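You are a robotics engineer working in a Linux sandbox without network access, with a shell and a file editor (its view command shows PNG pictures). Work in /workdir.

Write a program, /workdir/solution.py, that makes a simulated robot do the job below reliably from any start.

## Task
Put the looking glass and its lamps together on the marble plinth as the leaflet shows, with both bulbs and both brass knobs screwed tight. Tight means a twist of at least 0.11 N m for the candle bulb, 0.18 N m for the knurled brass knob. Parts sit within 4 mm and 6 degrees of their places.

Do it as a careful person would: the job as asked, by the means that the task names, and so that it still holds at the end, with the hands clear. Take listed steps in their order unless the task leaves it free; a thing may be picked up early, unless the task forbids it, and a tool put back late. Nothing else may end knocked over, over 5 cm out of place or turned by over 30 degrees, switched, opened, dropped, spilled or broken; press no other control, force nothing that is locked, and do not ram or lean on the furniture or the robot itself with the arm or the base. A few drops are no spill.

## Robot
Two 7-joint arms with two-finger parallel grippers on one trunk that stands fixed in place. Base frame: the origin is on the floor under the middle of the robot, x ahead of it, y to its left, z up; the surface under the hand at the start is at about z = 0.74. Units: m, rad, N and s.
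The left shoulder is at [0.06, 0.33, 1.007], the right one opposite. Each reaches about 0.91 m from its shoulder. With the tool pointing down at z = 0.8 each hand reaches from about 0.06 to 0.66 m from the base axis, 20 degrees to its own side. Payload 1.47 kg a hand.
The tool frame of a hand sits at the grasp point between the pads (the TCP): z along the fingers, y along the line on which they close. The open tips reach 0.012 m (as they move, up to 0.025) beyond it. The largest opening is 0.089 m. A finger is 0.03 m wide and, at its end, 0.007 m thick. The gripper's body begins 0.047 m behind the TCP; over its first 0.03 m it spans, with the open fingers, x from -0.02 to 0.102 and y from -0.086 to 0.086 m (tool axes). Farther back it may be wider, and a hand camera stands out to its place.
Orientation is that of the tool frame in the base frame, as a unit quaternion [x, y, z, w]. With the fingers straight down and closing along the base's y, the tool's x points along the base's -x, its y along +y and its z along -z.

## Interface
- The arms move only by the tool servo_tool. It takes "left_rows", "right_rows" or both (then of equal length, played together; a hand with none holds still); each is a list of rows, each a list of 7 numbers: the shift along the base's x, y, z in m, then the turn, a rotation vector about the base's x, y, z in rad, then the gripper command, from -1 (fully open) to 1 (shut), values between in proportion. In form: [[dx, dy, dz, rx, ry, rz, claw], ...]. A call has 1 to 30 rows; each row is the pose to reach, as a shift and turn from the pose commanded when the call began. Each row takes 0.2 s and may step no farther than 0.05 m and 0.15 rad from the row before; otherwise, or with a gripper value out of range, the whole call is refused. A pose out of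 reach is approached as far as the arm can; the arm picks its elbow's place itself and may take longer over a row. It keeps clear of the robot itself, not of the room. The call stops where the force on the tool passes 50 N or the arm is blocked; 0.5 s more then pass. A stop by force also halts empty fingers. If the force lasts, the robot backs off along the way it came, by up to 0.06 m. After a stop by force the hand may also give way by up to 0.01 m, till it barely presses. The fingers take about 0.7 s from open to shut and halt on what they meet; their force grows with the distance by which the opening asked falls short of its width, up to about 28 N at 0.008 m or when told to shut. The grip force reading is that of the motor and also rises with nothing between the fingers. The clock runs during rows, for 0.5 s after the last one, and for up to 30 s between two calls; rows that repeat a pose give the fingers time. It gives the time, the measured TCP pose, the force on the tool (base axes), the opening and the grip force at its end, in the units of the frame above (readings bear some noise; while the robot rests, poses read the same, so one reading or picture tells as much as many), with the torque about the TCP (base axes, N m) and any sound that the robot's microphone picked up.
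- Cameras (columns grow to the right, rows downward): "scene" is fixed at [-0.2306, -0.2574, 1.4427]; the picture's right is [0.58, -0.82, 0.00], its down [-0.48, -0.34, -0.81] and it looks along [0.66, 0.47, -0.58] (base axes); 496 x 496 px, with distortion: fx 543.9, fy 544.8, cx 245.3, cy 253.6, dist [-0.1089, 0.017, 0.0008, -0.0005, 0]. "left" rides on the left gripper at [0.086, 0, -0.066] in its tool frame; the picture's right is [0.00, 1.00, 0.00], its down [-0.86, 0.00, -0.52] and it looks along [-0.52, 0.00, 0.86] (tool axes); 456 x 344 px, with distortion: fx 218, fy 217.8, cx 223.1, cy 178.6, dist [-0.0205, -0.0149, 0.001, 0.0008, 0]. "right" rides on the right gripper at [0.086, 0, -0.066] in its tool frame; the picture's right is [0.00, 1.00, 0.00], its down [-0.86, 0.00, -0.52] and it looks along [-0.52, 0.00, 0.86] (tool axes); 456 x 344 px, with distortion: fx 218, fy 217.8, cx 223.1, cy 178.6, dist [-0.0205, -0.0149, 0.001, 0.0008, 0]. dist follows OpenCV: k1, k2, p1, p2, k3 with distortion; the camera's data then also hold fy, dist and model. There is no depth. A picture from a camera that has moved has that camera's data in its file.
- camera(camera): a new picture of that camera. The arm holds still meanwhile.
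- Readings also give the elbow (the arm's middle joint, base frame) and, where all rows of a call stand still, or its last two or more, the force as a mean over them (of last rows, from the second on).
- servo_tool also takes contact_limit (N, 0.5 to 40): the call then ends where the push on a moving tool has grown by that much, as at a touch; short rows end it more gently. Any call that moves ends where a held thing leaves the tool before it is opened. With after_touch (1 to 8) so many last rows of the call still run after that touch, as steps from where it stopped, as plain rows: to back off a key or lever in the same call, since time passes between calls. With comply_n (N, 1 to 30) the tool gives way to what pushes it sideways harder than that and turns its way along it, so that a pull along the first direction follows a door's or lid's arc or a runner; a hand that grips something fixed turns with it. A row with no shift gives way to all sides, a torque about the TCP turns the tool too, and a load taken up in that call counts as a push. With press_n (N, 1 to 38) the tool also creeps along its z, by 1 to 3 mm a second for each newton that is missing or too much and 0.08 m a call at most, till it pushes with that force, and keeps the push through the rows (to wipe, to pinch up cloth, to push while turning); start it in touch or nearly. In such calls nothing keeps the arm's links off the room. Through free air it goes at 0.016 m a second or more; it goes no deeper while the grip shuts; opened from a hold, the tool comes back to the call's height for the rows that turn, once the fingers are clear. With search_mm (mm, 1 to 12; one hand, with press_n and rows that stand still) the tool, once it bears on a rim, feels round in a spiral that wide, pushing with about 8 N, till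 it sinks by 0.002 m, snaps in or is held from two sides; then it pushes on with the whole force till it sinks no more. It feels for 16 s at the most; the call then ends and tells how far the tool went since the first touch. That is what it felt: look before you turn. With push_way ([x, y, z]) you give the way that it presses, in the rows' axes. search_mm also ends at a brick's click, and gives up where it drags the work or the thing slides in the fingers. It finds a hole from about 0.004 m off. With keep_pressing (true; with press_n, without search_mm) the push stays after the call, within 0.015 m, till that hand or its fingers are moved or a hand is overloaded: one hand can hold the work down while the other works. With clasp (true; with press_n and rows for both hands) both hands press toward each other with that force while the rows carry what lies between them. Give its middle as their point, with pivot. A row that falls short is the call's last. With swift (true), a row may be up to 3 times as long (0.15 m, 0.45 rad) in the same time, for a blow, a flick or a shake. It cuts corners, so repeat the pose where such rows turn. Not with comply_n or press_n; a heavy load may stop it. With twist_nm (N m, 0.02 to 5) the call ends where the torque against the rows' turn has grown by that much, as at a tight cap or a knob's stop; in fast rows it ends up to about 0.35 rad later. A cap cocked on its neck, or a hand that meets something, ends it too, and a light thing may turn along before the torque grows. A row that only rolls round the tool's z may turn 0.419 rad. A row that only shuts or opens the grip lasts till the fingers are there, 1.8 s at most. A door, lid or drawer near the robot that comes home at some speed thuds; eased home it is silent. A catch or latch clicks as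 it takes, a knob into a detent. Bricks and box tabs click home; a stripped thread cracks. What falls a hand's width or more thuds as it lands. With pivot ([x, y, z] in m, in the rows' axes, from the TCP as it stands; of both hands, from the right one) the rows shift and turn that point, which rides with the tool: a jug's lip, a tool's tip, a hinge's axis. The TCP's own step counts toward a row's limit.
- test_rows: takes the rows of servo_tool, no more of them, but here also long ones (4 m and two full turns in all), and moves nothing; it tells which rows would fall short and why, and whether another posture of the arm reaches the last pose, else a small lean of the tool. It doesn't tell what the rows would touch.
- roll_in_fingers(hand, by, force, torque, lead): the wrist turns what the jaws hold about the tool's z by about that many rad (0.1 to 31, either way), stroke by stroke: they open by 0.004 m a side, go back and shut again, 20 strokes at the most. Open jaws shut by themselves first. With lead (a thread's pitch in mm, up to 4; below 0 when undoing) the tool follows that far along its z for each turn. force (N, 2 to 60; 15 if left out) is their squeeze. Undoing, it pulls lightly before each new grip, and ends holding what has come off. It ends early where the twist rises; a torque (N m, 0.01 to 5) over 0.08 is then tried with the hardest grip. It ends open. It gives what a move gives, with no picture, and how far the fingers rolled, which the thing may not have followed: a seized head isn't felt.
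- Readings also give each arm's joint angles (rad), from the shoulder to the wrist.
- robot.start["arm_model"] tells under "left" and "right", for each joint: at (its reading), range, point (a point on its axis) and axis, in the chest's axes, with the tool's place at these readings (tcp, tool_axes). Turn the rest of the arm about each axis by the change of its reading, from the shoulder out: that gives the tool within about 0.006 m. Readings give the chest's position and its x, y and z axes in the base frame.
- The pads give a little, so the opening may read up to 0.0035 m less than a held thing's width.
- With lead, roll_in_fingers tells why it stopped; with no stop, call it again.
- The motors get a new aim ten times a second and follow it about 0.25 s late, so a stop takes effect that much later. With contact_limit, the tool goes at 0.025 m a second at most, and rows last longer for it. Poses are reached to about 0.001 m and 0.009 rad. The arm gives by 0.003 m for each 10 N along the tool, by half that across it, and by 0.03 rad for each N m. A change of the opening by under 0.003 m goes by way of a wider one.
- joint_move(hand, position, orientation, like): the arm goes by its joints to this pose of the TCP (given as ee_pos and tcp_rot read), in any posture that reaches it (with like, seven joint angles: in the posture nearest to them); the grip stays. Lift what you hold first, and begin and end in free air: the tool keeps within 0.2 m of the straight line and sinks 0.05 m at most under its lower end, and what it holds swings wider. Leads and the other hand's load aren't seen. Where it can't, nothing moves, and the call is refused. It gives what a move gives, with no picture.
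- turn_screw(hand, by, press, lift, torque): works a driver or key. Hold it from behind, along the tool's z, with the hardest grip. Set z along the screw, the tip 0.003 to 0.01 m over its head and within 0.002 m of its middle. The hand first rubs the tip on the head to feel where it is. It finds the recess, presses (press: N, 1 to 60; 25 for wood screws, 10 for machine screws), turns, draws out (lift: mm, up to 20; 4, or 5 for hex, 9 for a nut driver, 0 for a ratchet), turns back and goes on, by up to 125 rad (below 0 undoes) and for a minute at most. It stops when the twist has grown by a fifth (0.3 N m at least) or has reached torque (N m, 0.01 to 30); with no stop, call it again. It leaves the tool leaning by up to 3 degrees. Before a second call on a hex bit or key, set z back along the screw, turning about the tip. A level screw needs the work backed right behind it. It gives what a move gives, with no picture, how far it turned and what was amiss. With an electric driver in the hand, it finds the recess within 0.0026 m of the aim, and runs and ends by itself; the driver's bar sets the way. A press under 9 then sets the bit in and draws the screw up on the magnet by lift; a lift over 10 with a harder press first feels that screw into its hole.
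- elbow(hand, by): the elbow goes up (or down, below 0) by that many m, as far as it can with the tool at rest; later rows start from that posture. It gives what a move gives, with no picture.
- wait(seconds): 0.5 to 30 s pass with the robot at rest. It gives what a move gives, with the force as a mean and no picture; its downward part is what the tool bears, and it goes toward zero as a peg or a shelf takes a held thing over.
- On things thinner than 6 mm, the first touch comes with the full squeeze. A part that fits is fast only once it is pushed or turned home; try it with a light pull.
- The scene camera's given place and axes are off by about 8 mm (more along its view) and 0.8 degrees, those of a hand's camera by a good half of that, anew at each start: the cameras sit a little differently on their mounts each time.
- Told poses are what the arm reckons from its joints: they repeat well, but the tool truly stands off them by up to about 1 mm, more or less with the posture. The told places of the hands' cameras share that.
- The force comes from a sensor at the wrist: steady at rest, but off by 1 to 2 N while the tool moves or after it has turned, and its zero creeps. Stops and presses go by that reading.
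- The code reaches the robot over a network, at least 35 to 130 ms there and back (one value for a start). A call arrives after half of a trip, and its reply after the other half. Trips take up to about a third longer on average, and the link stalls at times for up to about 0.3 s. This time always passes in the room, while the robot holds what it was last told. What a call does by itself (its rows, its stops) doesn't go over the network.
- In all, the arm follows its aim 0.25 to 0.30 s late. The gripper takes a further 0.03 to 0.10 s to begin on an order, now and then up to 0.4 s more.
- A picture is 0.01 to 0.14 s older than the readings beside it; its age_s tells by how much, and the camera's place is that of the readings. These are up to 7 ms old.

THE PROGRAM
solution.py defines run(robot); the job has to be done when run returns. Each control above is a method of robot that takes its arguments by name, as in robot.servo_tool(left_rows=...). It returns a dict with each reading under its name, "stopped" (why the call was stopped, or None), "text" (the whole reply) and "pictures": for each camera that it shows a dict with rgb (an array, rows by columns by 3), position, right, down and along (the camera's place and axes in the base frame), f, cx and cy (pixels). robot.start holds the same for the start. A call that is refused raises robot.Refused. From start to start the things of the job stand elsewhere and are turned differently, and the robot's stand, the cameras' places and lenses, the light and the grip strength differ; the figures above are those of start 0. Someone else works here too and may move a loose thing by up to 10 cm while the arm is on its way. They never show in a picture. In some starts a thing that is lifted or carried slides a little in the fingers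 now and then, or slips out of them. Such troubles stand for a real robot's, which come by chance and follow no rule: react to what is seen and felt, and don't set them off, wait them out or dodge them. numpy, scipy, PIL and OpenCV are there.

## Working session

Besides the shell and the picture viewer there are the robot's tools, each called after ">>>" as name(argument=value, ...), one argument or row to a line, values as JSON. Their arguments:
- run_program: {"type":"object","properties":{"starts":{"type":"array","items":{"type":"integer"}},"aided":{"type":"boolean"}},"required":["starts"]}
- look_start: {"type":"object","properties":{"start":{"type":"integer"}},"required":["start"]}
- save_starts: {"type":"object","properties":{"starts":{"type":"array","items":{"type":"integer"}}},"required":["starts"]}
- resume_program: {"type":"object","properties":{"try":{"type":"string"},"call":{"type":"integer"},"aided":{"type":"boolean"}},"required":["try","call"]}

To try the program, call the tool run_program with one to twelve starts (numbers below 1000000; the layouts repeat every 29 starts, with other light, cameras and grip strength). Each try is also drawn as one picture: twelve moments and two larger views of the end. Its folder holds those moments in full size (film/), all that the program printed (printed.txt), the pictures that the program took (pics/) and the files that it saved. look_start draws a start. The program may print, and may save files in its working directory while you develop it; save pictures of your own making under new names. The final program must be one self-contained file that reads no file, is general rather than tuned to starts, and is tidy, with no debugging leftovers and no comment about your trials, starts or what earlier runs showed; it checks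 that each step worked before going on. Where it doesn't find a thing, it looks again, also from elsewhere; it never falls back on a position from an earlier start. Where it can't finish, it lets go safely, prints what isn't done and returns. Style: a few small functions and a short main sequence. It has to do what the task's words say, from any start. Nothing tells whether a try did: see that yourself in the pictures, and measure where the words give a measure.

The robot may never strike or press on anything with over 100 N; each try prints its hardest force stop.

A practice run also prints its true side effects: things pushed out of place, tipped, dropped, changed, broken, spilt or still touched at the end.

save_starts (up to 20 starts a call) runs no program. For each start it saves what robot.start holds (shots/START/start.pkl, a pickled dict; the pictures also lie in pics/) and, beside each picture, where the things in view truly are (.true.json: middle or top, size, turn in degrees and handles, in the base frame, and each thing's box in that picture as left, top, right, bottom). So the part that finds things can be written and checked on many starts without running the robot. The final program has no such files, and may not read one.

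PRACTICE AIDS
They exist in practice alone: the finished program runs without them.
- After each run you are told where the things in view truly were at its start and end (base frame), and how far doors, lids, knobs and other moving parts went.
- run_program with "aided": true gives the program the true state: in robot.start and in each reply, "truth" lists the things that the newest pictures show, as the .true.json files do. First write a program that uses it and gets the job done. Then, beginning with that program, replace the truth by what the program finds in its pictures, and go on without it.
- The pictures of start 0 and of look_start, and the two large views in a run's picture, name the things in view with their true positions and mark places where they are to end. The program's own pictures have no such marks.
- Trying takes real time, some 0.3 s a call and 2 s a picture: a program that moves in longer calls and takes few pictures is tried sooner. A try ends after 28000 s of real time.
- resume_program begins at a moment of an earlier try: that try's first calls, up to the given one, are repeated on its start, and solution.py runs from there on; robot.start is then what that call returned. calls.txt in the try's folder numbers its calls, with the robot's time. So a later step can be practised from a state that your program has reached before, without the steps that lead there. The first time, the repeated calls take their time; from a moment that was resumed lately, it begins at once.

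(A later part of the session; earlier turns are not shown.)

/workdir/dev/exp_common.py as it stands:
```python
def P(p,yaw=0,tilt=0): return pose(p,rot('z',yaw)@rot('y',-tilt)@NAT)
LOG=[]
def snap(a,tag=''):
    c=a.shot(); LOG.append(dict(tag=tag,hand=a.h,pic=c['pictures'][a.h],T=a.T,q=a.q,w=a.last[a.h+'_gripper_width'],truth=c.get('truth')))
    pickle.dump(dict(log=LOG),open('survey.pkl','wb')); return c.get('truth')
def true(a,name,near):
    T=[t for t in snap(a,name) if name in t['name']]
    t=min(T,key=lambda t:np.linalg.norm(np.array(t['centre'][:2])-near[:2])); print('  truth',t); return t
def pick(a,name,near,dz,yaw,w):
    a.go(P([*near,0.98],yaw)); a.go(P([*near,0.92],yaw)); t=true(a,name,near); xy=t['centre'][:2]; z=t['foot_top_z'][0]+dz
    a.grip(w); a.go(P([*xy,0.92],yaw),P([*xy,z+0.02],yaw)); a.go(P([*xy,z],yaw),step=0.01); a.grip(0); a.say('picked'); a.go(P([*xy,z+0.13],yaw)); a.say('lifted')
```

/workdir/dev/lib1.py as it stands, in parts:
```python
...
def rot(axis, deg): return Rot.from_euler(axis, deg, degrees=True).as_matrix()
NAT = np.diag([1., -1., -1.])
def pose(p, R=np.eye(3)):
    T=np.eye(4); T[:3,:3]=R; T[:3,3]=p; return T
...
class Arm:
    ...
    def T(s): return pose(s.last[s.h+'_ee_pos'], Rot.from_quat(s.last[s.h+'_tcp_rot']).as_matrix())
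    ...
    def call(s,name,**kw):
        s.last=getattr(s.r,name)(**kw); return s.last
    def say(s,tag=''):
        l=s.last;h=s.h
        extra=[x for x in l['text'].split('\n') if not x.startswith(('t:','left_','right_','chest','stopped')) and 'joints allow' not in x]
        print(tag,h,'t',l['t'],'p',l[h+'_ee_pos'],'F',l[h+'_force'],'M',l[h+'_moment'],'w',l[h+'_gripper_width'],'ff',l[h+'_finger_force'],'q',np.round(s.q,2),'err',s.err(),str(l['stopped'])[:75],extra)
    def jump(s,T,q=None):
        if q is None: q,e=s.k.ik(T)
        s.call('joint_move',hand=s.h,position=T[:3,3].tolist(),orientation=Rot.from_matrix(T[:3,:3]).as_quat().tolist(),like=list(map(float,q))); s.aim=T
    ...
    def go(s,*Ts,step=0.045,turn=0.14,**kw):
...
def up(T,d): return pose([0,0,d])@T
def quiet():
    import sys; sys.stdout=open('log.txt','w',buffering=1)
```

```bash
cd /workdir && cut -c1-300 runs/014_start0/log.txt | grep -v '^right\|^chest\|^left'; tail -3 runs/014_start0/calls.txt | cut -c1-200
```

```text
peck 4 1 [4.5 0.7 0.4] [-2.  0.] [0.1, 0.6, 0.6] [-0.09, 0.03, 0.0] 345.4 353 stopped in row 5 (left hand): the force on the tool changed by as much as was asked; the commanded pose now lies on the row's line, as far along as the tool got
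 up [4.2 1.  3.2] [-2.  0.] [0.1, -0.1, -0.9] [0.02, 0.01, -0.01] 346.2 355 None
peck 3 1 [3.2 1.1 0.5] [-2.  0.] [0.0, -0.1, 0.7] [0.03, 0.03, 0.0] 348.9 360 stopped in row 6 (left hand): the force on the tool changed by as much as was asked; the commanded pose now lies on the row's line, as far along as the tool got
 up [3.  0.9 3.2] [-2.  0.] [0.2, 0.0, -0.2] [0.0, 0.03, 0.0] 349.7 361 None
peck 2 1 [2.5 0.9 0.1] [-2.  0.] [-0.1, -0.3, 0.5] [0.05, 0.0, 0.0] 352.3 366 stopped in row 6 (left hand): the force on the tool changed by as much as was asked; the commanded pose now lies on the row's line, as far along as the tool got
 up [2.3 0.8 3.3] [-2.  0.] [-0.2, -0.4, -0.7] [0.06, -0.02, 0.01] 353.1 367 None
peck -2 1 [-1.4  1.4  0.4] [-2.  0.] [-0.6, 0.3, 0.2] [-0.05, -0.09, 0.0] 355.7 371 stopped in row 6 (left hand): the force on the tool changed by as much as was asked; the commanded pose now lies on the row's line, as far along as the tool got
 up [-1.9  1.3  2.6] [-2.  0.] [-0.7, -0.1, -0.7] [0.02, -0.11, 0.01] 356.6 373 None
peck 1 1 [ 1.1  1.  -3.4] [-2.  0.] [-0.1, 0.2, 0.4] [0.0, 0.02, 0.01] 359.9 379 stopped in row 9 (left hand): the force on the tool changed by as much as was asked; the commanded pose now lies on the row's line, as far along as the tool got
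 up [0.4 1.1 2.5] [0. 0.] [0.1, 0.3, -1.3] [-0.04, 0.01, 0.0] 360.8 381 None
peck 0 1 [ 0.6  1.  -3.2] [-2.  0.] [0.3, 0.2, 0.2] [0.02, 0.02, 0.0] 364.3 388 stopped in row 10 (left hand): the force on the tool changed by as much as was asked; the commanded pose now lies on the row's line, as far along as the tool got
  truth {'name': 'knurled brass knob', 'centre': [0.466, 0.143, 0.967], 'size': [0.026, 0.026, 0.029], 'yaw': -13.0, 'tilt': 0, 'foot_top_z': [0.952, 0.981]}
roll left t 404.9 p [0.4647, 0.144, 0.9879] F [-0.3, -0.1, 0.4] M [0.01, -0.05, 0.01] w 0.0389 ff 0.1 q [ 0.14 -0.09  0.28  2.07  0.03  1.16 -2.17] err [   -0.3     0.5    -1.9   -13.4     5.4 -2574. ] None ['fingers rolled: 12.008', 'strokes: 5']
0.3119, 1.303]
fingers rolled: 12.008
strokes: 5
  truth {'name': 'knurled brass knob', 'centre': [0.465, 0.144, 0.965], 'size': [0.026, 0.026, 0.029], 'yaw': 21.0, 'tilt': 0, 'foot_top_z': [0.95, 0.979]}
roll left t 454.0 p [0.4655, 0.1434, 0.9863] F [-0.4, 0.0, 0.3] M [0.0, -0.06, 0.01] w 0.0389 ff 0.1 q [ 0.22 -0.08  0.2   2.07  0.02  1.16 -1.59] err [    0.5    -0.1    -3.5   -14.3     9.5 -2005.5] None ['fingers rolled: 12.008', 'strokes: 5']
314, 1.303]
fingers rolled: 12.008
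strokes: 5
  truth {'name': 'knurled brass knob', 'centre': [0.465, 0.144, 0.963], 'size': [0.026, 0.026, 0.029], 'yaw': 55.0, 'tilt': 0, 'foot_top_z': [0.949, 0.978]}
roll left t 503.4 p [0.4645, 0.1434, 0.985] F [-0.5, 0.2, 0.1] M [-0.04, -0.08, 0.01] w 0.0389 ff 0.1 q [ 0.23 -0.08  0.19  2.08  0.02  1.16 -1.03] err [   -0.5    -0.1    -4.8   -10.9     8.7 -1446.3] None ['fingers rolled: 12.008', 'strokes: 5']
4, 0.314, 1.303]
fingers rolled: 12.008
strokes: 5
  truth {'name': 'knurled brass knob', 'centre': [0.465, 0.144, 0.961], 'size': [0.026, 0.026, 0.029], 'yaw': 88.0, 'tilt': 0, 'foot_top_z': [0.947, 0.976]}
[{'name': 'frosted lamp shade', 'centre': [0.465, 0.352, 0.838], 'size': [0.054, 0.054, 0.115], 'yaw': -113.0, 'tilt': 0, 'foot_top_z': [0.781, 0.896]}, {'name': 'grooved post', 'centre': [0.465, 0.144, 0.856], 'size': [0.02, 0.02, 0.2], 'yaw': 87.0, 'tilt': 0, 'foot_top_z': [0.756, 0.956]}, {'name'
260 503.5 s camera
261 504.5 s servo_tool
262 504.6 s camera
```

```bash
cd /workdir && cat dev/lib1.py dev/exp_common.py > solution.py; cat >> solution.py <<'E'
def run(robot):
    quiet()
    a=Arm(robot,'left'); Y=0.2175
    O=np.array([.465,Y-.075,.956])
    for i in range(2):
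        a.call('roll_in_fingers',hand='left',by=12,force=15,torque=0.25,lead=1.0); a.say('roll'); true(a,'knob',O); true(a,'post',O)
    a.aim=a.T; a.claw=0; a.go(up(a.aim,.06)); snap(a)
E
```

```text
(no output)
```

>>> resume_program(
  try="014_start0",
  call=259,
  aided=true,
)

```text
start 0: the program ran to its end; ended at 553 s after 8 calls; force stops 0; side effects: none; picture: runs/015_start0/film.png
truly, at the start (base frame, m): frosted lamp shade middle [0.326, 0.123, 0.805], turned -113.0 degrees; grooved post middle [0.375, 0.568, 0.758], turned -90.0 degrees; frosted lamp shade middle [0.413, 0.0, 0.805], turned 95.0 degrees; grooved post middle [0.375, 0.498, 0.758], turned -90.0 degrees; two-sided mirror pane middle [0.535, 0.503, 0.823], turned -90.0 degrees; top rail middle [0.36, 0.276, 0.756], turned 102.0 degrees; candle bulb middle [0.546, 0.178, 0.794], turned 65.0 degrees; knurled brass knob middle [0.391, -0.141, 0.762], turned -78.0 degrees; candle bulb middle [0.269, -0.183, 0.786], turned -145.0 degrees; knurled brass knob middle [0.46, -0.083, 0.762], turned -58.0 degrees; marble plinth middle [0.465, 0.218, 0.778], turned -90.0 degrees; green felt board middle [0.405, 0.218, 0.756], turned -90.0 degrees; looking glass leaflet middle [0.719, 0.194, 0.873], turned -96.0 degrees
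truly, at the end (base frame, m): frosted lamp shade middle [0.465, 0.352, 0.838], turned -113.0 degrees; grooved post middle [0.465, 0.144, 0.856], turned 89.0 degrees; frosted lamp shade middle [0.466, 0.083, 0.838], turned 97.0 degrees; grooved post middle [0.463, 0.292, 0.856], turned -90.0 degrees; two-sided mirror pane middle [0.464, 0.218, 0.853], turned -89.0 degrees; top rail middle [0.463, 0.218, 0.938], turned 92.0 degrees; candle bulb middle [0.546, 0.178, 0.794], turned 65.0 degrees; knurled brass knob middle [0.391, -0.141, 0.762], turned -78.0 degrees; candle bulb middle [0.269, -0.183, 0.786], turned -145.0 degrees; knurled brass knob middle [0.465, 0.144, 0.96], turned 153.0 degrees; marble plinth middle [0.465, 0.218, 0.778], turned -90.0 degrees; green felt board middle [0.405, 0.218, 0.756], turned -90.0 degrees; looking glass leaflet middle [0.719, 0.194, 0.873], turned -96.0 degrees; pink t-shirt middle [0.684, -0.306, 0.781], its own corners (two of the hem, then the upper outer ends) [[0.765, -0.31, 0.745], [0.679, -0.329, 0.746], [0.663, -0.224, 0.755], [0.742, -0.365, 0.75]], the middle of its top edge [0.589, -0.253, 0.745], 16% lying open; small washing tub middle [0.69, -0.302, 0.785], turned 90.0 degrees
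```

```bash
cd /workdir && cut -c1-400 runs/015_start0/log.txt | grep -v '^right\|^chest\|^left'; cat dev/lib1.py dev/exp_common.py > solution.py; cat >> solution.py <<'E'
def run(robot):
    quiet()
    a=Arm(robot,'left'); Y=0.2175
    G=pose([0,0,.14],rot('z',-90)@NAT); O=np.array([.465,Y,.930]); a.aim=pose(O+[0,0,.012])@G
    def foot(tag):
        F=a.T@np.linalg.inv(G); print(tag,((F[:3,3]-O)*1000).round(1),(F[:2,2]*1000).round(0),a.last['left_force'],a.last['left_moment'],a.last['t'],round(time.time()%1000),bool(a.last['stopped'])); return (F[2,3]-O[2])*1000
    def at(x,y,z,th=0,ph=0,yw=0): return pose(O+np.array([x,y,z])/1000,rot('z',yw)@rot('y',th)@rot('x',ph))@G
    for x,y,yw in ((0,0,0),(0.7,0,0),(-0.7,0,0),(1.4,0,0),(-1.4,0,0),(2.2,0,0),(-2.2,0,0),(0,1,0),(0,-1,0),(0,2,0),(0,-2,0),(0,3,0),(0,-3,0),(0,0,1),(0,0,-1)):
        a.go(at(x,y,3,yw=yw)); a.go(at(x,y,-5,yw=yw),step=0.001,contact_limit=2); foot(f'peck {x} {y} {yw}'); a.go(at(x,y,3,yw=yw))
    a.go(at(0,0,3)); snap(a)
E
```

```text
roll left t 539.0 p [0.4647, 0.1442, 0.983] F [-0.3, 0.5, 0.2] M [-0.09, -0.05, 0.0] w 0.0385 ff 0.1 q [ 0.2  -0.08  0.22  2.08  0.03  1.15  0.05] err [   0.3    0.8   -1.9   12.5    3.5 1090.3] the twist at the wrist rose to the torque asked for ['fingers rolled: 4.765', 'strokes: 5']
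  truth {'name': 'knurled brass knob', 'centre': [0.465, 0.144, 0.96], 'size': [0.026, 0.026, 0.029], 'yaw': 153.0, 'tilt': 0, 'foot_top_z': [0.946, 0.975]}
  truth {'name': 'grooved post', 'centre': [0.465, 0.144, 0.856], 'size': [0.02, 0.02, 0.2], 'yaw': 89.0, 'tilt': 0, 'foot_top_z': [0.756, 0.956]}
roll left t 551.1 p [0.4647, 0.1443, 0.9824] F [-0.9, 0.3, 0.1] M [-0.06, -0.13, 0.01] w 0.0385 ff 0.0 q [ 0.21 -0.08  0.21  2.08  0.03  1.15 -0.08] err [  0.3   0.9  -2.5  11.5   5.8 957.2] the twist at the wrist rose to the torque asked for ['fingers rolled: 0.035', 'strokes: 2']
  truth {'name': 'knurled brass knob', 'centre': [0.465, 0.144, 0.96], 'size': [0.026, 0.026, 0.029], 'yaw': 153.0, 'tilt': 0, 'foot_top_z': [0.946, 0.975]}
  truth {'name': 'grooved post', 'centre': [0.465, 0.144, 0.856], 'size': [0.02, 0.02, 0.2], 'yaw': 89.0, 'tilt': 0, 'foot_top_z': [0.756, 0.956]}
```

>>> resume_program(
  try="010_start0",
  call=157,
  aided=true,
)

```text
start 0: the program ran to its end; ended at 303 s after 47 calls; force stops 0; side effects: vm glass is still touched; picture: runs/016_start0/film.png
truly, at the start (base frame, m): frosted lamp shade middle [0.326, 0.123, 0.805], turned -113.0 degrees; grooved post middle [0.375, 0.568, 0.758], turned -90.0 degrees; frosted lamp shade middle [0.413, 0.0, 0.805], turned 95.0 degrees; grooved post middle [0.375, 0.498, 0.758], turned -90.0 degrees; two-sided mirror pane middle [0.535, 0.503, 0.823], turned -90.0 degrees; top rail middle [0.36, 0.276, 0.756], turned 102.0 degrees; candle bulb middle [0.546, 0.178, 0.794], turned 65.0 degrees; knurled brass knob middle [0.391, -0.141, 0.762], turned -78.0 degrees; candle bulb middle [0.269, -0.183, 0.786], turned -145.0 degrees; knurled brass knob middle [0.46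, -0.083, 0.762], turned -58.0 degrees; marble plinth middle [0.465, 0.218, 0.778], turned -90.0 degrees; green felt board middle [0.405, 0.218, 0.756], turned -90.0 degrees; looking glass leaflet middle [0.719, 0.194, 0.873], turned -96.0 degrees
truly, at the end (base frame, m): frosted lamp shade middle [0.465, 0.352, 0.838], turned -113.0 degrees; grooved post middle [0.465, 0.144, 0.856], turned 90.0 degrees; frosted lamp shade middle [0.466, 0.083, 0.838], turned 97.0 degrees; grooved post middle [0.465, 0.292, 0.856], turned -90.0 degrees; two-sided mirror pane middle [0.465, 0.218, 1.008], turned -90.0 degrees; top rail middle [0.36, 0.276, 0.756], turned 102.0 degrees; candle bulb middle [0.546, 0.178, 0.794], turned 65.0 degrees; knurled brass knob middle [0.391, -0.141, 0.762], turned -78.0 degrees; candle bulb middle [0.269, -0.183, 0.786], turned -145.0 degrees; knurled brass knob middle [0.46, -0.083, 0.762], turned -58.0 degrees; marble plinth middle [0.465, 0.218, 0.778], turned -90.0 degrees; green felt board middle [0.405, 0.218, 0.756], turned -90.0 degrees; looking glass leaflet middle [0.719, 0.194, 0.873], turned -96.0 degrees; pink t-shirt middle [0.684, -0.306, 0.781], its own corners (two of the hem, then the upper outer ends) [[0.765, -0.31, 0.745], [0.679, -0.329, 0.746], [0.663, -0.224, 0.755], [0.742, -0.365, 0.75]], the middle of its top edge [0.589, -0.253, 0.745], 16% lying open; small washing tub middle [0.69, -0.302, 0.785], turned 90.0 degrees
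```

```bash
cd /workdir && cut -c1-400 runs/016_start0/log.txt
```

```text
peck 0 0 0 [ 0.3 -0.3 -4.8] [1. 1.] [-0.1, 0.4, -3.1] [-0.06, -0.01, 0.01] 245.1 26 False
peck 0.7 0 0 [ 0.9  0.  -5.1] [3. 0.] [-0.5, -0.6, -2.6] [0.09, -0.07, 0.01] 249.2 31 False
peck -0.7 0 0 [-0.6 -0.2 -4.7] [1. 1.] [0.3, -0.5, -2.3] [0.07, 0.03, 0.01] 253.4 38 False
peck 1.4 0 0 [1.9 0.2 0.2] [3. 0.] [0.2, -0.4, -2.8] [0.07, 0.02, 0.0] 257.0 44 True
peck -1.4 0 0 [-1.1 -0.2 -5.3] [1. 1.] [0.4, 0.3, -2.4] [-0.05, 0.04, -0.01] 261.1 51 False
peck 2.2 0 0 [2.5 0.  0.1] [3. 0.] [0.0, -0.4, -2.1] [0.05, -0.01, 0.0] 264.9 56 True
peck -2.2 0 0 [-2.2 -1.   0.2] [1. 1.] [0.5, 0.2, -2.4] [-0.03, 0.07, 0.0] 268.3 61 True
peck 0 1 0 [-0.1  0.8 -5.1] [1. 1.] [0.3, -0.4, -2.3] [0.06, 0.06, 0.01] 272.5 66 False
peck 0 -1 0 [-0.4 -0.8 -5.6] [3. 0.] [0.2, 0.1, -2.7] [-0.02, 0.02, 0.01] 276.6 70 False
peck 0 2 0 [-0.1  1.7 -5.5] [1. 1.] [-0.3, 0.1, -2.3] [-0.01, -0.04, 0.0] 280.7 76 False
peck 0 -2 0 [ 0.1 -2.1 -5.3] [1. 1.] [-0.4, -0.8, -1.8] [0.13, -0.06, 0.0] 284.8 82 False
peck 0 3 0 [ 0.   2.9 -4.8] [1. 1.] [0.0, 0.1, -2.1] [-0.01, 0.01, -0.01] 289.0 89 False
peck 0 -3 0 [ 0.2 -3.1 -5. ] [1. 1.] [0.1, -0.1, -1.7] [0.02, -0.01, 0.0] 293.2 95 False
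peck 0 0 1 [-0.1  0.1 -5.6] [3. 0.] [0.3, -0.4, -2.6] [0.06, 0.04, 0.0] 297.4 101 False
peck 0 0 -1 [-0.3  0.1 -5.5] [ 3. -0.] [-0.1, -0.1, -2.8] [0.02, -0.01, 0.01] 301.6 107 False
```

```bash
cd /workdir
cat dev/lib1.py dev/exp_common.py > solution.py; cat > dev/collect.py <<'E'
def run(robot):
    quiet(); t0=time.time()
    L,R=Arm(robot,'left'),Arm(robot,'right')
    log=[]; things={}
    def shot(a,p,yaw,tilt,tag):
        T=P(p,yaw,tilt)
        try: a.jump(T)
        except robot.Refused as e: print('refused',p,yaw,tilt,e); return
        a.say(tag); a.call('wait',seconds=0.5)
        c=a.shot(); log.append(dict(tag=tag,hand=a.h,pic=c['pictures'][a.h],T=a.T,q=a.q,w=a.last[a.h+'_gripper_width'],truth=c.get('truth')))
        for t in c['truth']:
            if 'foot_top_z' in t: things[t['name'],round(t['centre'][0],3),round(t['centre'][1],3)]=t
    def park(a):
        try: a.jump(P([0.42,0.5 if a is L else -0.5,1.08]))
        except robot.Refused as e: print('park refused',e); return False
        a.say('park'); return True
    ok=park(R); park(L); ok or park(R)
    for p in [(0.42,0.52),(0.60,0.5),(0.60,0.32),(0.60,0.14),(0.42,0.1),(0.42,0.3)]: shot(L,[*p,1.06],0,25 if p[0]>.5 else 15,'survey')
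    c=np.array([t for t in things.values() if 'plinth' in t['name']][0]['centre'][:2])
    def az(a,p): d=np.array(p[:2])-a.k.pt[0,:2]; return np.degrees(np.arctan2(d[1],d[0]))
    for s in (1,-1):
        p=c+[0,0.1*s]
        for y in (-135,-45,45,135): shot(L,[*p,0.90],az(L,p)+y*s,0,'plinth')
    L.go(up(L.aim,.13)); park(L)
    for p in [(0.42,-0.33),(0.60,-0.32),(0.60,-0.16),(0.60,0.0),(0.42,-0.15),(0.42,0.03)]: shot(R,[*p,1.06],0,25 if p[0]>.5 else 15,'survey')
    p=c+[-0.03,-0.17]
    for y in (-135,-45,45,135): shot(R,[*p,0.92],az(R,p)+y,0,'plinth')
    todo=[t for t in things.values() if any(n in t['name'] for n in('bulb','shade','knob','rail','post','pane'))]
    for a in (R,L):
        for t in todo:
            p=np.array(t['centre'][:2])
            if (np.linalg.norm(p-L.k.pt[0,:2])<0.66)!=(a is L): continue
            a.go(up(a.aim,.05))
            for y in (-60,60): shot(a,[*p,0.98 if 'pane' in t['name'] else 0.93],az(a,p)+y,0,t['name'])
        a.go(up(a.aim,.1)); park(a)
    pickle.dump(dict(log=log,start={k:v for k,v in robot.start.items() if k!='pictures'}),open('survey.pkl','wb')); print('real',t0,time.time()-t0)
E
cat dev/collect.py >> solution.py; df -h /workdir | tail -1
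```

```text
/dev/vda        252G  1.7G   80G   2% /
```

>>> run_program(
  starts=[0,1,2,3,4,5,6,7,8,9,10,11],
  aided=true,
)

```text
start 0: the program ran to its end; ended at 199 s after 150 calls; force stops 0; side effects: none; picture: runs/017_start0/film.png
truly, at the start (base frame, m): frosted lamp shade middle [0.326, 0.123, 0.805], turned -113.0 degrees; grooved post middle [0.375, 0.568, 0.758], turned -90.0 degrees; frosted lamp shade middle [0.413, 0.0, 0.805], turned 95.0 degrees; grooved post middle [0.375, 0.498, 0.758], turned -90.0 degrees; two-sided mirror pane middle [0.535, 0.503, 0.823], turned -90.0 degrees; top rail middle [0.36, 0.276, 0.756], turned 102.0 degrees; candle bulb middle [0.546, 0.178, 0.794], turned 65.0 degrees; knurled brass knob middle [0.391, -0.141, 0.762], turned -78.0 degrees; candle bulb middle [0.269, -0.183, 0.786], turned -145.0 degrees; knurled brass knob middle [0.46, -0.083, 0.762], turned -58.0 degrees; marble plinth middle [0.465, 0.218, 0.778], turned -90.0 degrees; green felt board middle [0.405, 0.218, 0.756], turned -90.0 degrees; looking glass leaflet middle [0.719, 0.194, 0.873], turned -96.0 degrees
truly, at the end (base frame, m): frosted lamp shade middle [0.326, 0.123, 0.805], turned -113.0 degrees; grooved post middle [0.375, 0.568, 0.758], turned -90.0 degrees; frosted lamp shade middle [0.413, 0.0, 0.805], turned 95.0 degrees; grooved post middle [0.375, 0.498, 0.758], turned -90.0 degrees; two-sided mirror pane middle [0.535, 0.503, 0.823], turned -90.0 degrees; top rail middle [0.36, 0.276, 0.756], turned 102.0 degrees; candle bulb middle [0.546, 0.178, 0.794], turned 65.0 degrees; knurled brass knob middle [0.391, -0.141, 0.762], turned -78.0 degrees; candle bulb middle [0.269, -0.183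, 0.786], turned -145.0 degrees; knurled brass knob middle [0.46, -0.083, 0.762], turned -58.0 degrees; marble plinth middle [0.465, 0.218, 0.778], turned -90.0 degrees; green felt board middle [0.405, 0.218, 0.756], turned -90.0 degrees; pink t-shirt middle [0.684, -0.306, 0.781], its own corners (two of the hem, then the upper outer ends) [[0.765, -0.31, 0.745], [0.679, -0.329, 0.746], [0.663, -0.224, 0.755], [0.742, -0.365, 0.75]], the middle of its top edge [0.589, -0.253, 0.745], 16% lying open

start 1: the program ran to its end; ended at 191 s after 150 calls; force stops 0; side effects: none; picture: runs/017_start1/film.png
truly, at the start (base frame, m): frosted lamp shade middle [0.3, -0.028, 0.805], turned -118.0 degrees; grooved post middle [0.425, 0.468, 0.758], turned -90.0 degrees; frosted lamp shade middle [0.547, -0.119, 0.805], turned 111.0 degrees; grooved post middle [0.425, 0.398, 0.758], turned -90.0 degrees; two-sided mirror pane middle [0.585, 0.403, 0.823], turned -90.0 degrees; top rail middle [0.374, 0.136, 0.756], turned -139.0 degrees; candle bulb middle [0.411, -0.068, 0.794], turned -88.0 degrees; knurled brass knob middle [0.481, -0.241, 0.762], turned -143.0 degrees; candle bulb middle [0.607, -0.237, 0.794], turned 45.0 degrees; knurled brass knob middle [0.405, -0.344, 0.752], turned -73.0 degrees; marble plinth middle [0.515, 0.118, 0.778], turned -90.0 degrees; green felt board middle [0.455, 0.118, 0.756], turned -90.0 degrees; looking glass leaflet middle [0.766, 0.057, 0.873], turned -94.0 degrees
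truly, at the end (base frame, m): frosted lamp shade middle [0.3, -0.028, 0.805], turned -118.0 degrees; grooved post middle [0.425, 0.468, 0.758], turned -90.0 degrees; frosted lamp shade middle [0.547, -0.119, 0.805], turned 111.0 degrees; grooved post middle [0.425, 0.398, 0.758], turned -90.0 degrees; top rail middle [0.374, 0.136, 0.756], turned -139.0 degrees; candle bulb middle [0.411, -0.068, 0.794], turned -88.0 degrees; knurled brass knob middle [0.481, -0.241, 0.762], turned -143.0 degrees; candle bulb middle [0.607, -0.237, 0.794], turned 45.0 degrees; knurled brass knob middle [0.405, -0.344, 0.752], turned -73.0 degrees

start 2: the program ran to its end; ended at 197 s after 150 calls; force stops 0; side effects: none; picture: runs/017_start2/film.png
truly, at the start (base frame, m): frosted lamp shade middle [0.596, -0.119, 0.805], turned 92.0 degrees; grooved post middle [0.425, 0.468, 0.758], turned -90.0 degrees; frosted lamp shade middle [0.466, -0.231, 0.805], turned 48.0 degrees; grooved post middle [0.425, 0.398, 0.758], turned -90.0 degrees; two-sided mirror pane middle [0.585, 0.403, 0.823], turned -90.0 degrees; top rail middle [0.319, 0.164, 0.756], turned 84.0 degrees; candle bulb middle [0.622, -0.22, 0.786], turned -73.0 degrees; knurled brass knob middle [0.478, -0.09, 0.762], turned -22.0 degrees; candle bulb middle [0.298, -0.209, 0.794], turned -125.0 degrees; knurled brass knob middle [0.394, 0.116, 0.762], turned 72.0 degrees; green felt board middle [0.455, 0.118, 0.756], turned -90.0 degrees; marble plinth middle [0.515, 0.118, 0.778], turned -90.0 degrees
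truly, at the end (base frame, m): frosted lamp shade middle [0.596, -0.119, 0.805], turned 92.0 degrees; grooved post middle [0.425, 0.468, 0.758], turned -90.0 degrees; frosted lamp shade middle [0.466, -0.231, 0.805], turned 48.0 degrees; grooved post middle [0.425, 0.398, 0.758], turned -90.0 degrees; two-sided mirror pane middle [0.585, 0.403, 0.823], turned -90.0 degrees; top rail middle [0.319, 0.164, 0.756], turned 84.0 degrees; knurled brass knob middle [0.478, -0.09, 0.762], turned -22.0 degrees; candle bulb middle [0.298, -0.209, 0.794], turned -125.0 degrees; knurled brass knob middle [0.394, 0.116, 0.762], turned 72.0 degrees; pink t-shirt middle [0.734, -0.406, 0.781], its own corners (two of the hem, then the upper outer ends) [[0.815, -0.409, 0.745], [0.729, -0.429, 0.746], [0.714, -0.324, 0.755], [0.792, -0.465, 0.75]], the middle of its top edge [0.639, -0.352, 0.745], 16% lying open

start 3: the program ran to its end; ended at 186 s after 146 calls; force stops 0; side effects: none; picture: runs/017_start3/film.png
truly, at the start (base frame, m): frosted lamp shade middle [0.514, -0.304, 0.766], turned 172.0 degrees; grooved post middle [0.525, 0.518, 0.758], turned -90.0 degrees; frosted lamp shade middle [0.621, -0.113, 0.805], turned -117.0 degrees; grooved post middle [0.525, 0.448, 0.758], turned -90.0 degrees; two-sided mirror pane middle [0.685, 0.453, 0.823], turned -90.0 degrees; top rail middle [0.461, 0.16, 0.756], turned -35.0 degrees; candle bulb middle [0.695, 0.153, 0.794], turned -107.0 degrees; knurled brass knob middle [0.492, 0.026, 0.762], turned -132.0 degrees; candle bulb middle [0.743, -0.106, 0.758], turned -78.0 degrees; knurled brass knob middle [0.504, -0.111, 0.762], turned 154.0 degrees; green felt board middle [0.555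, 0.168, 0.756], turned -90.0 degrees; marble plinth middle [0.615, 0.168, 0.778], turned -90.0 degrees
truly, at the end (base frame, m): frosted lamp shade middle [0.514, -0.304, 0.766], turned 172.0 degrees; grooved post middle [0.525, 0.518, 0.758], turned -90.0 degrees; frosted lamp shade middle [0.621, -0.113, 0.805], turned -117.0 degrees; grooved post middle [0.525, 0.448, 0.758], turned -90.0 degrees; two-sided mirror pane middle [0.685, 0.453, 0.823], turned -90.0 degrees; top rail middle [0.461, 0.16, 0.756], turned -35.0 degrees; candle bulb middle [0.695, 0.153, 0.794], turned -107.0 degrees; knurled brass knob middle [0.492, 0.026, 0.762], turned -132.0 degrees; candle bulb middle [0.743, -0.106, 0.758], turned -78.0 degrees; knurled brass knob middle [0.504, -0.111, 0.762], turned 154.0 degrees

start 4: the program ran to its end; ended at 191 s after 150 calls; force stops 0; side effects: none; picture: runs/017_start4/film.png
truly, at the start (base frame, m): frosted lamp shade middle [0.297, -0.116, 0.805], turned -145.0 degrees; grooved post middle [0.425, 0.468, 0.758], turned -90.0 degrees; frosted lamp shade middle [0.425, -0.051, 0.805], turned -173.0 degrees; grooved post middle [0.425, 0.398, 0.758], turned -90.0 degrees; two-sided mirror pane middle [0.585, 0.403, 0.823], turned -90.0 degrees; top rail middle [0.351, 0.132, 0.756], turned -140.0 degrees; candle bulb middle [0.402, -0.189, 0.794], turned -127.0 degrees; knurled brass knob middle [0.368, 0.262, 0.762], turned -167.0 degrees; candle bulb middle [0.462, -0.154, 0.794], turned 70.0 degrees; knurled brass knob middle [0.419, -0.259, 0.762], turned -144.0 degrees; marble plinth middle [0.515, 0.118, 0.778], turned -90.0 degrees; green felt board middle [0.455, 0.118, 0.756], turned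 -90.0 degrees
truly, at the end (base frame, m): frosted lamp shade middle [0.297, -0.116, 0.805], turned -145.0 degrees; grooved post middle [0.425, 0.468, 0.758], turned -90.0 degrees; frosted lamp shade middle [0.425, -0.051, 0.805], turned -173.0 degrees; grooved post middle [0.425, 0.398, 0.758], turned -90.0 degrees; two-sided mirror pane middle [0.585, 0.403, 0.823], turned -90.0 degrees; top rail middle [0.351, 0.132, 0.756], turned -140.0 degrees; candle bulb middle [0.402, -0.189, 0.794], turned -127.0 degrees; knurled brass knob middle [0.368, 0.262, 0.762], turned -167.0 degrees; candle bulb middle [0.462, -0.154, 0.794], turned 70.0 degrees; knurled brass knob middle [0.419, -0.259, 0.762], turned -144.0 degrees; pink t-shirt middle [0.734, -0.406, 0.781], its own corners (two of the hem, then the upper outer ends) [[0.815, -0.409, 0.745], [0.729, -0.429, 0.746], [0.714, -0.324, 0.755], [0.792, -0.465, 0.75]], the middle of its top edge [0.639, -0.352, 0.745], 16% lying open

start 5: the program ran to its end; ended at 191 s after 150 calls; force stops 0; side effects: none; picture: runs/017_start5/film.png
truly, at the start (base frame, m): frosted lamp shade middle [0.543, -0.122, 0.805], turned 165.0 degrees; grooved post middle [0.425, 0.518, 0.758], turned -90.0 degrees; frosted lamp shade middle [0.377, 0.066, 0.805], turned -56.0 degrees; grooved post middle [0.425, 0.448, 0.758], turned -90.0 degrees; two-sided mirror pane middle [0.585, 0.453, 0.823], turned -90.0 degrees; top rail middle [0.341, 0.335, 0.756], turned 4.0 degrees; candle bulb middle [0.48, -0.267, 0.757], turned 28.0 degrees; knurled brass knob middle [0.463, 0.379, 0.762], turned 36.0 degrees; candle bulb middle [0.281, 0.032, 0.786], turned -73.0 degrees; knurled brass knob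 middle [0.302, 0.192, 0.762], turned 6.0 degrees; marble plinth middle [0.515, 0.168, 0.778], turned -90.0 degrees; green felt board middle [0.455, 0.168, 0.756], turned -90.0 degrees; looking glass leaflet middle [0.748, 0.056, 0.873], turned -87.0 degrees
truly, at the end (base frame, m): frosted lamp shade middle [0.543, -0.122, 0.805], turned 165.0 degrees; frosted lamp shade middle [0.377, 0.066, 0.805], turned -56.0 degrees; top rail middle [0.341, 0.335, 0.756], turned 4.0 degrees; candle bulb middle [0.48, -0.267, 0.757], turned 28.0 degrees; candle bulb middle [0.281, 0.032, 0.786], turned -73.0 degrees; knurled brass knob middle [0.302, 0.192, 0.762], turned 6.0 degrees

start 6: the program ran to its end; ended at 204 s after 150 calls; force stops 0; side effects: none; picture: runs/017_start6/film.png
truly, at the start (base frame, m): frosted lamp shade middle [0.264, 0.027, 0.805], turned -49.0 degrees; grooved post middle [0.375, 0.568, 0.758], turned -90.0 degrees; frosted lamp shade middle [0.409, -0.272, 0.766], turned 9.0 degrees; grooved post middle [0.375, 0.498, 0.758], turned -90.0 degrees; two-sided mirror pane middle [0.535, 0.503, 0.823], turned -90.0 degrees; top rail middle [0.254, 0.212, 0.756], turned 77.0 degrees; candle bulb middle [0.32, -0.198, 0.756], turned 17.0 degrees; knurled brass knob middle [0.446, 0.429, 0.762], turned 18.0 degrees; candle bulb middle [0.464, -0.027, 0.794], turned -133.0 degrees; knurled brass knob middle [0.624, 0.213, 0.755], turned 71.0 degrees; marble plinth middle [0.465, 0.218, 0.778], turned -90.0 degrees; green felt board middle [0.405, 0.218, 0.756], turned -90.0 degrees; pink t-shirt middle [0.684, -0.306, 0.781], its own corners (two of the hem, then the upper outer ends) [[0.765, -0.309, 0.745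], [0.679, -0.329, 0.746], [0.663, -0.224, 0.755], [0.742, -0.365, 0.75]], the middle of its top edge [0.589, -0.252, 0.745], 16% lying open; small washing tub middle [0.69, -0.302, 0.785], turned 90.0 degrees; looking glass leaflet middle [0.734, 0.22, 0.873], turned -94.0 degrees
truly, at the end (base frame, m): frosted lamp shade middle [0.264, 0.027, 0.805], turned -49.0 degrees; grooved post middle [0.375, 0.568, 0.758], turned -90.0 degrees; frosted lamp shade middle [0.409, -0.272, 0.766], turned 9.0 degrees; grooved post middle [0.375, 0.498, 0.758], turned -90.0 degrees; two-sided mirror pane middle [0.535, 0.503, 0.823], turned -90.0 degrees; top rail middle [0.254, 0.212, 0.756], turned 77.0 degrees; candle bulb middle [0.32, -0.198, 0.756], turned 17.0 degrees; knurled brass knob middle [0.446, 0.429, 0.762], turned 18.0 degrees; candle bulb middle [0.464, -0.027, 0.794], turned -133.0 degrees; knurled brass knob middle [0.624, 0.213, 0.755], turned 71.0 degrees; marble plinth middle [0.465, 0.218, 0.778], turned -90.0 degrees; green felt board middle [0.405, 0.218, 0.756], turned -90.0 degrees; pink t-shirt middle [0.684, -0.306, 0.781], its own corners (two of the hem, then the upper outer ends) [[0.765, -0.309, 0.745], [0.679, -0.329, 0.746], [0.663, -0.224, 0.755], [0.742, -0.365, 0.75]], the middle of its top edge [0.589, -0.252, 0.745], 16% lying open

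start 7: the program ran to its end; ended at 192 s after 150 calls; force stops 0; side effects: none; picture: runs/017_start7/film.png
truly, at the start (base frame, m): frosted lamp shade middle [0.545, -0.103, 0.805], turned -136.0 degrees; grooved post middle [0.375, 0.468, 0.758], turned -90.0 degrees; frosted lamp shade middle [0.408, -0.235, 0.805], turned 23.0 degrees; grooved post middle [0.375, 0.398, 0.758], turned -90.0 degrees; two-sided mirror pane middle [0.535, 0.403, 0.823], turned -90.0 degrees; top rail middle [0.298, 0.248, 0.756], turned -99.0 degrees; candle bulb middle [0.221, 0.12, 0.786], turned 129.0 degrees; knurled brass knob middle [0.389, 0.249, 0.762], turned 120.0 degrees; candle bulb middle [0.315, -0.235, 0.794], turned 14.0 degrees; knurled brass knob middle [0.382, -0.332, 0.754], turned -121.0 degrees; marble plinth middle [0.465, 0.118, 0.778], turned -90.0 degrees; green felt board middle [0.405, 0.118, 0.756], turned -90.0 degrees; looking glass leaflet middle [0.742, 0.101, 0.873], turned -101.0 degrees; pink t-shirt middle [0.684, -0.406, 0.781], its own corners (two of the hem, then the upper outer ends) [[0.765, -0.41, 0.745], [0.679, -0.429, 0.746], [0.663, -0.324, 0.755], [0.742, -0.465, 0.75]], the middle of its top edge [0.589, -0.353, 0.745], 16% lying open; small washing tub middle [0.69, -0.402, 0.785], turned 90.0 degrees
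truly, at the end (base frame, m): frosted lamp shade middle [0.545, -0.103, 0.805], turned -136.0 degrees; grooved post middle [0.375, 0.468, 0.758], turned -90.0 degrees; frosted lamp shade middle [0.408, -0.235, 0.805], turned 23.0 degrees; grooved post middle [0.375, 0.398, 0.758], turned -90.0 degrees; two-sided mirror pane middle [0.535, 0.403, 0.823], turned -90.0 degrees; top rail middle [0.298, 0.248, 0.756], turned -99.0 degrees; candle bulb middle [0.221, 0.12, 0.786], turned 129.0 degrees; knurled brass knob middle [0.389, 0.249, 0.762], turned 120.0 degrees; candle bulb middle [0.315, -0.235, 0.794], turned 14.0 degrees; knurled brass knob middle [0.382, -0.332, 0.754], turned -121.0 degrees; pink t-shirt middle [0.684, -0.406, 0.781], its own corners (two of the hem, then the upper outer ends) [[0.765, -0.41, 0.745], [0.679, -0.429, 0.746], [0.663, -0.324, 0.755], [0.742, -0.465, 0.75]], the middle of its top edge [0.589, -0.353, 0.745], 16% lying open; small washing tub middle [0.69, -0.402, 0.785], turned 90.0 degrees

start 8: the program ran to its end; ended at 201 s after 150 calls; force stops 0; side effects: none; picture: runs/017_start8/film.png
truly, at the start (base frame, m): frosted lamp shade middle [0.433, -0.184, 0.805], turned -13.0 degrees; grooved post middle [0.425, 0.468, 0.758], turned -90.0 degrees; frosted lamp shade middle [0.58, -0.173, 0.805], turned 135.0 degrees; grooved post middle [0.425, 0.398, 0.758], turned -90.0 degrees; two-sided mirror pane middle [0.585, 0.403, 0.823], turned -90.0 degrees; top rail middle [0.414, 0.21, 0.756], turned -92.0 degrees; candle bulb middle [0.403, -0.279, 0.786], turned 70.0 degrees; knurled brass knob middle [0.398, 0.0, 0.762], turned -152.0 degrees; candle bulb middle [0.309, -0.164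, 0.794], turned -141.0 degrees; knurled brass knob middle [0.352, 0.059, 0.762], turned 170.0 degrees; marble plinth middle [0.515, 0.118, 0.778], turned -90.0 degrees; green felt board middle [0.455, 0.118, 0.756], turned -90.0 degrees; pink t-shirt middle [0.734, -0.406, 0.781], its own corners (two of the hem, then the upper outer ends) [[0.815, -0.41, 0.745], [0.729, -0.429, 0.746], [0.713, -0.324, 0.755], [0.792, -0.465, 0.75]], the middle of its top edge [0.639, -0.353, 0.745], 16% lying open; small washing tub middle [0.74, -0.402, 0.785], turned 90.0 degrees; looking glass leaflet middle [0.774, 0.219, 0.873], turned -84.0 degrees
truly, at the end (base frame, m): frosted lamp shade middle [0.433, -0.184, 0.805], turned -13.0 degrees; grooved post middle [0.425, 0.468, 0.758], turned -90.0 degrees; frosted lamp shade middle [0.58, -0.173, 0.805], turned 135.0 degrees; grooved post middle [0.425, 0.398, 0.758], turned -90.0 degrees; two-sided mirror pane middle [0.585, 0.403, 0.823], turned -90.0 degrees; top rail middle [0.414, 0.21, 0.756], turned -92.0 degrees; candle bulb middle [0.403, -0.279, 0.786], turned 70.0 degrees; knurled brass knob middle [0.398, 0.0, 0.762], turned -152.0 degrees; candle bulb middle [0.309, -0.164, 0.794], turned -141.0 degrees; knurled brass knob middle [0.352, 0.059, 0.762], turned 170.0 degrees; pink t-shirt middle [0.734, -0.406, 0.781], its own corners (two of the hem, then the upper outer ends) [[0.815, -0.41, 0.745], [0.729, -0.429, 0.746], [0.713, -0.324, 0.755], [0.792, -0.465, 0.75]], the middle of its top edge [0.639, -0.353, 0.745], 16% lying open

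start 9: the program ran to its end; ended at 207 s after 150 calls; force stops 0; side effects: none; picture: runs/017_start9/film.png
truly, at the start (base frame, m): frosted lamp shade middle [0.434, -0.26, 0.766], turned 171.0 degrees; grooved post middle [0.375, 0.568, 0.758], turned -90.0 degrees; frosted lamp shade middle [0.25, 0.105, 0.805], turned -156.0 degrees; grooved post middle [0.375, 0.498, 0.758], turned -90.0 degrees; two-sided mirror pane middle [0.535, 0.503, 0.823], turned -90.0 degrees; top rail middle [0.276, 0.285, 0.756], turned -99.0 degrees; candle bulb middle [0.386, -0.086, 0.794], turned 28.0 degrees; knurled brass knob middle [0.371, 0.172, 0.762], turned 76.0 degrees; candle bulb middle [0.535, -0.189, 0.786], turned -136.0 degrees; knurled brass knob middle [0.555, 0.028, 0.762], turned 130.0 degrees; marble plinth middle [0.465, 0.218, 0.778], turned -90.0 degrees; green felt board middle [0.405, 0.218, 0.756], turned -90.0 degrees; looking glass leaflet middle [0.695, 0.159, 0.873], turned -91.0 degrees
truly, at the end (base frame, m): frosted lamp shade middle [0.434, -0.26, 0.766], turned 171.0 degrees; grooved post middle [0.375, 0.568, 0.758], turned -90.0 degrees; frosted lamp shade middle [0.25, 0.105, 0.805], turned -156.0 degrees; grooved post middle [0.375, 0.498, 0.758], turned -90.0 degrees; two-sided mirror pane middle [0.535, 0.503, 0.823], turned -90.0 degrees; top rail middle [0.276, 0.285, 0.756], turned -99.0 degrees; candle bulb middle [0.386, -0.086, 0.794], turned 28.0 degrees; knurled brass knob middle [0.371, 0.172, 0.762], turned 76.0 degrees; candle bulb middle [0.535, -0.189, 0.786], turned -136.0 degrees; knurled brass knob middle [0.555, 0.028, 0.762], turned 130.0 degrees; marble plinth middle [0.465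, 0.218, 0.778], turned -90.0 degrees; green felt board middle [0.405, 0.218, 0.756], turned -90.0 degrees; pink t-shirt middle [0.684, -0.306, 0.781], its own corners (two of the hem, then the upper outer ends) [[0.765, -0.309, 0.745], [0.679, -0.329, 0.746], [0.663, -0.224, 0.755], [0.742, -0.365, 0.75]], the middle of its top edge [0.589, -0.252, 0.745], 16% lying open

start 10: the program ran to its end; ended at 201 s after 150 calls; force stops 0; side effects: none; picture: runs/017_start10/film.png
truly, at the start (base frame, m): frosted lamp shade middle [0.395, -0.243, 0.805], turned 127.0 degrees; grooved post middle [0.375, 0.468, 0.758], turned -90.0 degrees; frosted lamp shade middle [0.483, -0.154, 0.805], turned 52.0 degrees; grooved post middle [0.375, 0.398, 0.758], turned -90.0 degrees; two-sided mirror pane middle [0.535, 0.403, 0.823], turned -90.0 degrees; top rail middle [0.393, 0.265, 0.756], turned 90.0 degrees; candle bulb middle [0.532, -0.247, 0.794], turned 92.0 degrees; knurled brass knob middle [0.273, 0.045, 0.762], turned -100.0 degrees; candle bulb middle [0.305, -0.26, 0.794], turned -158.0 degrees; knurled brass knob middle [0.517, -0.083, 0.762], turned 41.0 degrees; marble plinth middle [0.465, 0.118, 0.778], turned -90.0 degrees; green felt board middle [0.405, 0.118, 0.756], turned -90.0 degrees; looking glass leaflet middle [0.724, 0.085, 0.873], turned -96.0 degrees; pink t-shirt middle [0.684, -0.406, 0.781], its own corners (two of the hem, then the upper outer ends) [[0.765, -0.409, 0.745], [0.679, -0.429, 0.746], [0.664, -0.324, 0.755], [0.742, -0.465, 0.75]], the middle of its top edge [0.589, -0.352, 0.745], 16% lying open; small washing tub middle [0.69, -0.402, 0.785], turned 90.0 degrees
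truly, at the end (base frame, m): frosted lamp shade middle [0.395, -0.243, 0.805], turned 127.0 degrees; grooved post middle [0.375, 0.468, 0.758], turned -90.0 degrees; frosted lamp shade middle [0.483, -0.154, 0.805], turned 52.0 degrees; grooved post middle [0.375, 0.398, 0.758], turned -90.0 degrees; two-sided mirror pane middle [0.535, 0.403, 0.823], turned -90.0 degrees; top rail middle [0.393, 0.265, 0.756], turned 90.0 degrees; candle bulb middle [0.532, -0.247, 0.794], turned 92.0 degrees; knurled brass knob middle [0.273, 0.045, 0.762], turned -100.0 degrees; candle bulb middle [0.305, -0.26, 0.794], turned -158.0 degrees; knurled brass knob middle [0.517, -0.083, 0.762], turned 41.0 degrees; pink t-shirt middle [0.684, -0.406, 0.781], its own corners (two of the hem, then the upper outer ends) [[0.765, -0.409, 0.745], [0.679, -0.429, 0.746], [0.664, -0.324, 0.755], [0.742, -0.465, 0.75]], the middle of its top edge [0.589, -0.352, 0.745], 16% lying open; small washing tub middle [0.69, -0.402, 0.785], turned 90.0 degrees

start 11: the program ran to its end; ended at 197 s after 150 calls; force stops 0; side effects: none; picture: runs/017_start11/film.png
truly, at the start (base frame, m): frosted lamp shade middle [0.448, -0.089, 0.805], turned -76.0 degrees; grooved post middle [0.425, 0.518, 0.758], turned -90.0 degrees; frosted lamp shade middle [0.646, -0.116, 0.797], turned 99.0 degrees; grooved post middle [0.425, 0.448, 0.758], turned -90.0 degrees; two-sided mirror pane middle [0.585, 0.453, 0.823], turned -90.0 degrees; top rail middle [0.333, 0.276, 0.756], turned -117.0 degrees; candle bulb middle [0.275, -0.017, 0.786], turned -28.0 degrees; knurled brass knob middle [0.273, 0.047, 0.754], turned 93.0 degrees; candle bulb middle [0.497, -0.219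, 0.794], turned 36.0 degrees; knurled brass knob middle [0.345, 0.118, 0.762], turned 27.0 degrees; marble plinth middle [0.515, 0.168, 0.778], turned -90.0 degrees; green felt board middle [0.455, 0.168, 0.756], turned -90.0 degrees; looking glass leaflet middle [0.785, 0.156, 0.873], turned -102.0 degrees
truly, at the end (base frame, m): frosted lamp shade middle [0.448, -0.089, 0.805], turned -76.0 degrees; grooved post middle [0.425, 0.518, 0.758], turned -90.0 degrees; frosted lamp shade middle [0.646, -0.116, 0.797], turned 99.0 degrees; grooved post middle [0.425, 0.448, 0.758], turned -90.0 degrees; two-sided mirror pane middle [0.585, 0.453, 0.823], turned -90.0 degrees; top rail middle [0.333, 0.276, 0.756], turned -117.0 degrees; candle bulb middle [0.275, -0.017, 0.786], turned -28.0 degrees; knurled brass knob middle [0.273, 0.047, 0.754], turned 93.0 degrees; candle bulb middle [0.497, -0.219, 0.794], turned 36.0 degrees; knurled brass knob middle [0.345, 0.118, 0.762], turned 27.0 degrees
```

```bash
cd /workdir; grep -h 'real\|refused\|leant' runs/017_*/log.txt | cut -c1-260
```

```text
real 1797979317.0530207 198.5510880947113
real 1797979275.1954188 204.28039121627808
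real 1797979239.1542954 232.57519245147705
real 1797979235.2213001 225.06618571281433
real 1797979282.8700736 202.36270952224731
park left t 4.6 p [0.4392, 0.2867, 1.0927] F [0.1, 0.2, -0.1] M [-0.01, 0.01, 0.0] w 0.0888 ff 0.1 q [ 0.87 -0.43 -0.59  2.02 -0.24  1.47 -2.32] err [   19.2  -213.3    12.7    24.7    -0.  -2660.8] stopped (left hand): the arm was blocked; the commanded pose 
survey left t 5.7 p [0.4382, 0.2891, 1.0889] F [0.2, 0.2, 0.0] M [-0.01, 0.03, 0.0] w 0.0888 ff 0.1 q [ 0.86 -0.43 -0.58  2.03 -0.24  1.47 -2.26] err [   18.2  -230.9    28.9   359.     99.2 -2581.7] stopped (left hand): the arm was blocked (forearm on somethi
survey left t 7.8 p [0.4431, 0.2915, 1.0899] F [0.0, 0.1, -0.1] M [0.0, 0.0, -0.01] w 0.0888 ff 0.2 q [ 0.84 -0.42 -0.58  2.02 -0.24  1.45 -2.22] err [ -156.9  -208.5    29.9   585.5   165.8 -2480.8] stopped (left hand): the arm was blocked; the commanded pose
refused [np.float64(0.743), np.float64(-0.106), 0.93] -41.84244935058412 0 it found no way there; nothing moved
refused [np.float64(0.743), np.float64(-0.106), 0.93] 78.15755064941588 0 it found no way there; nothing moved
real 1797979280.5903387 201.21307921409607
real 1797979322.6336343 190.42415642738342
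real 1797979317.0005116 191.42947840690613
real 1797979275.5469823 211.86185550689697
real 1797979235.6651561 213.68438506126404
real 1797979237.0994995 227.81220746040344
real 1797979321.2225895 205.0505108833313
```

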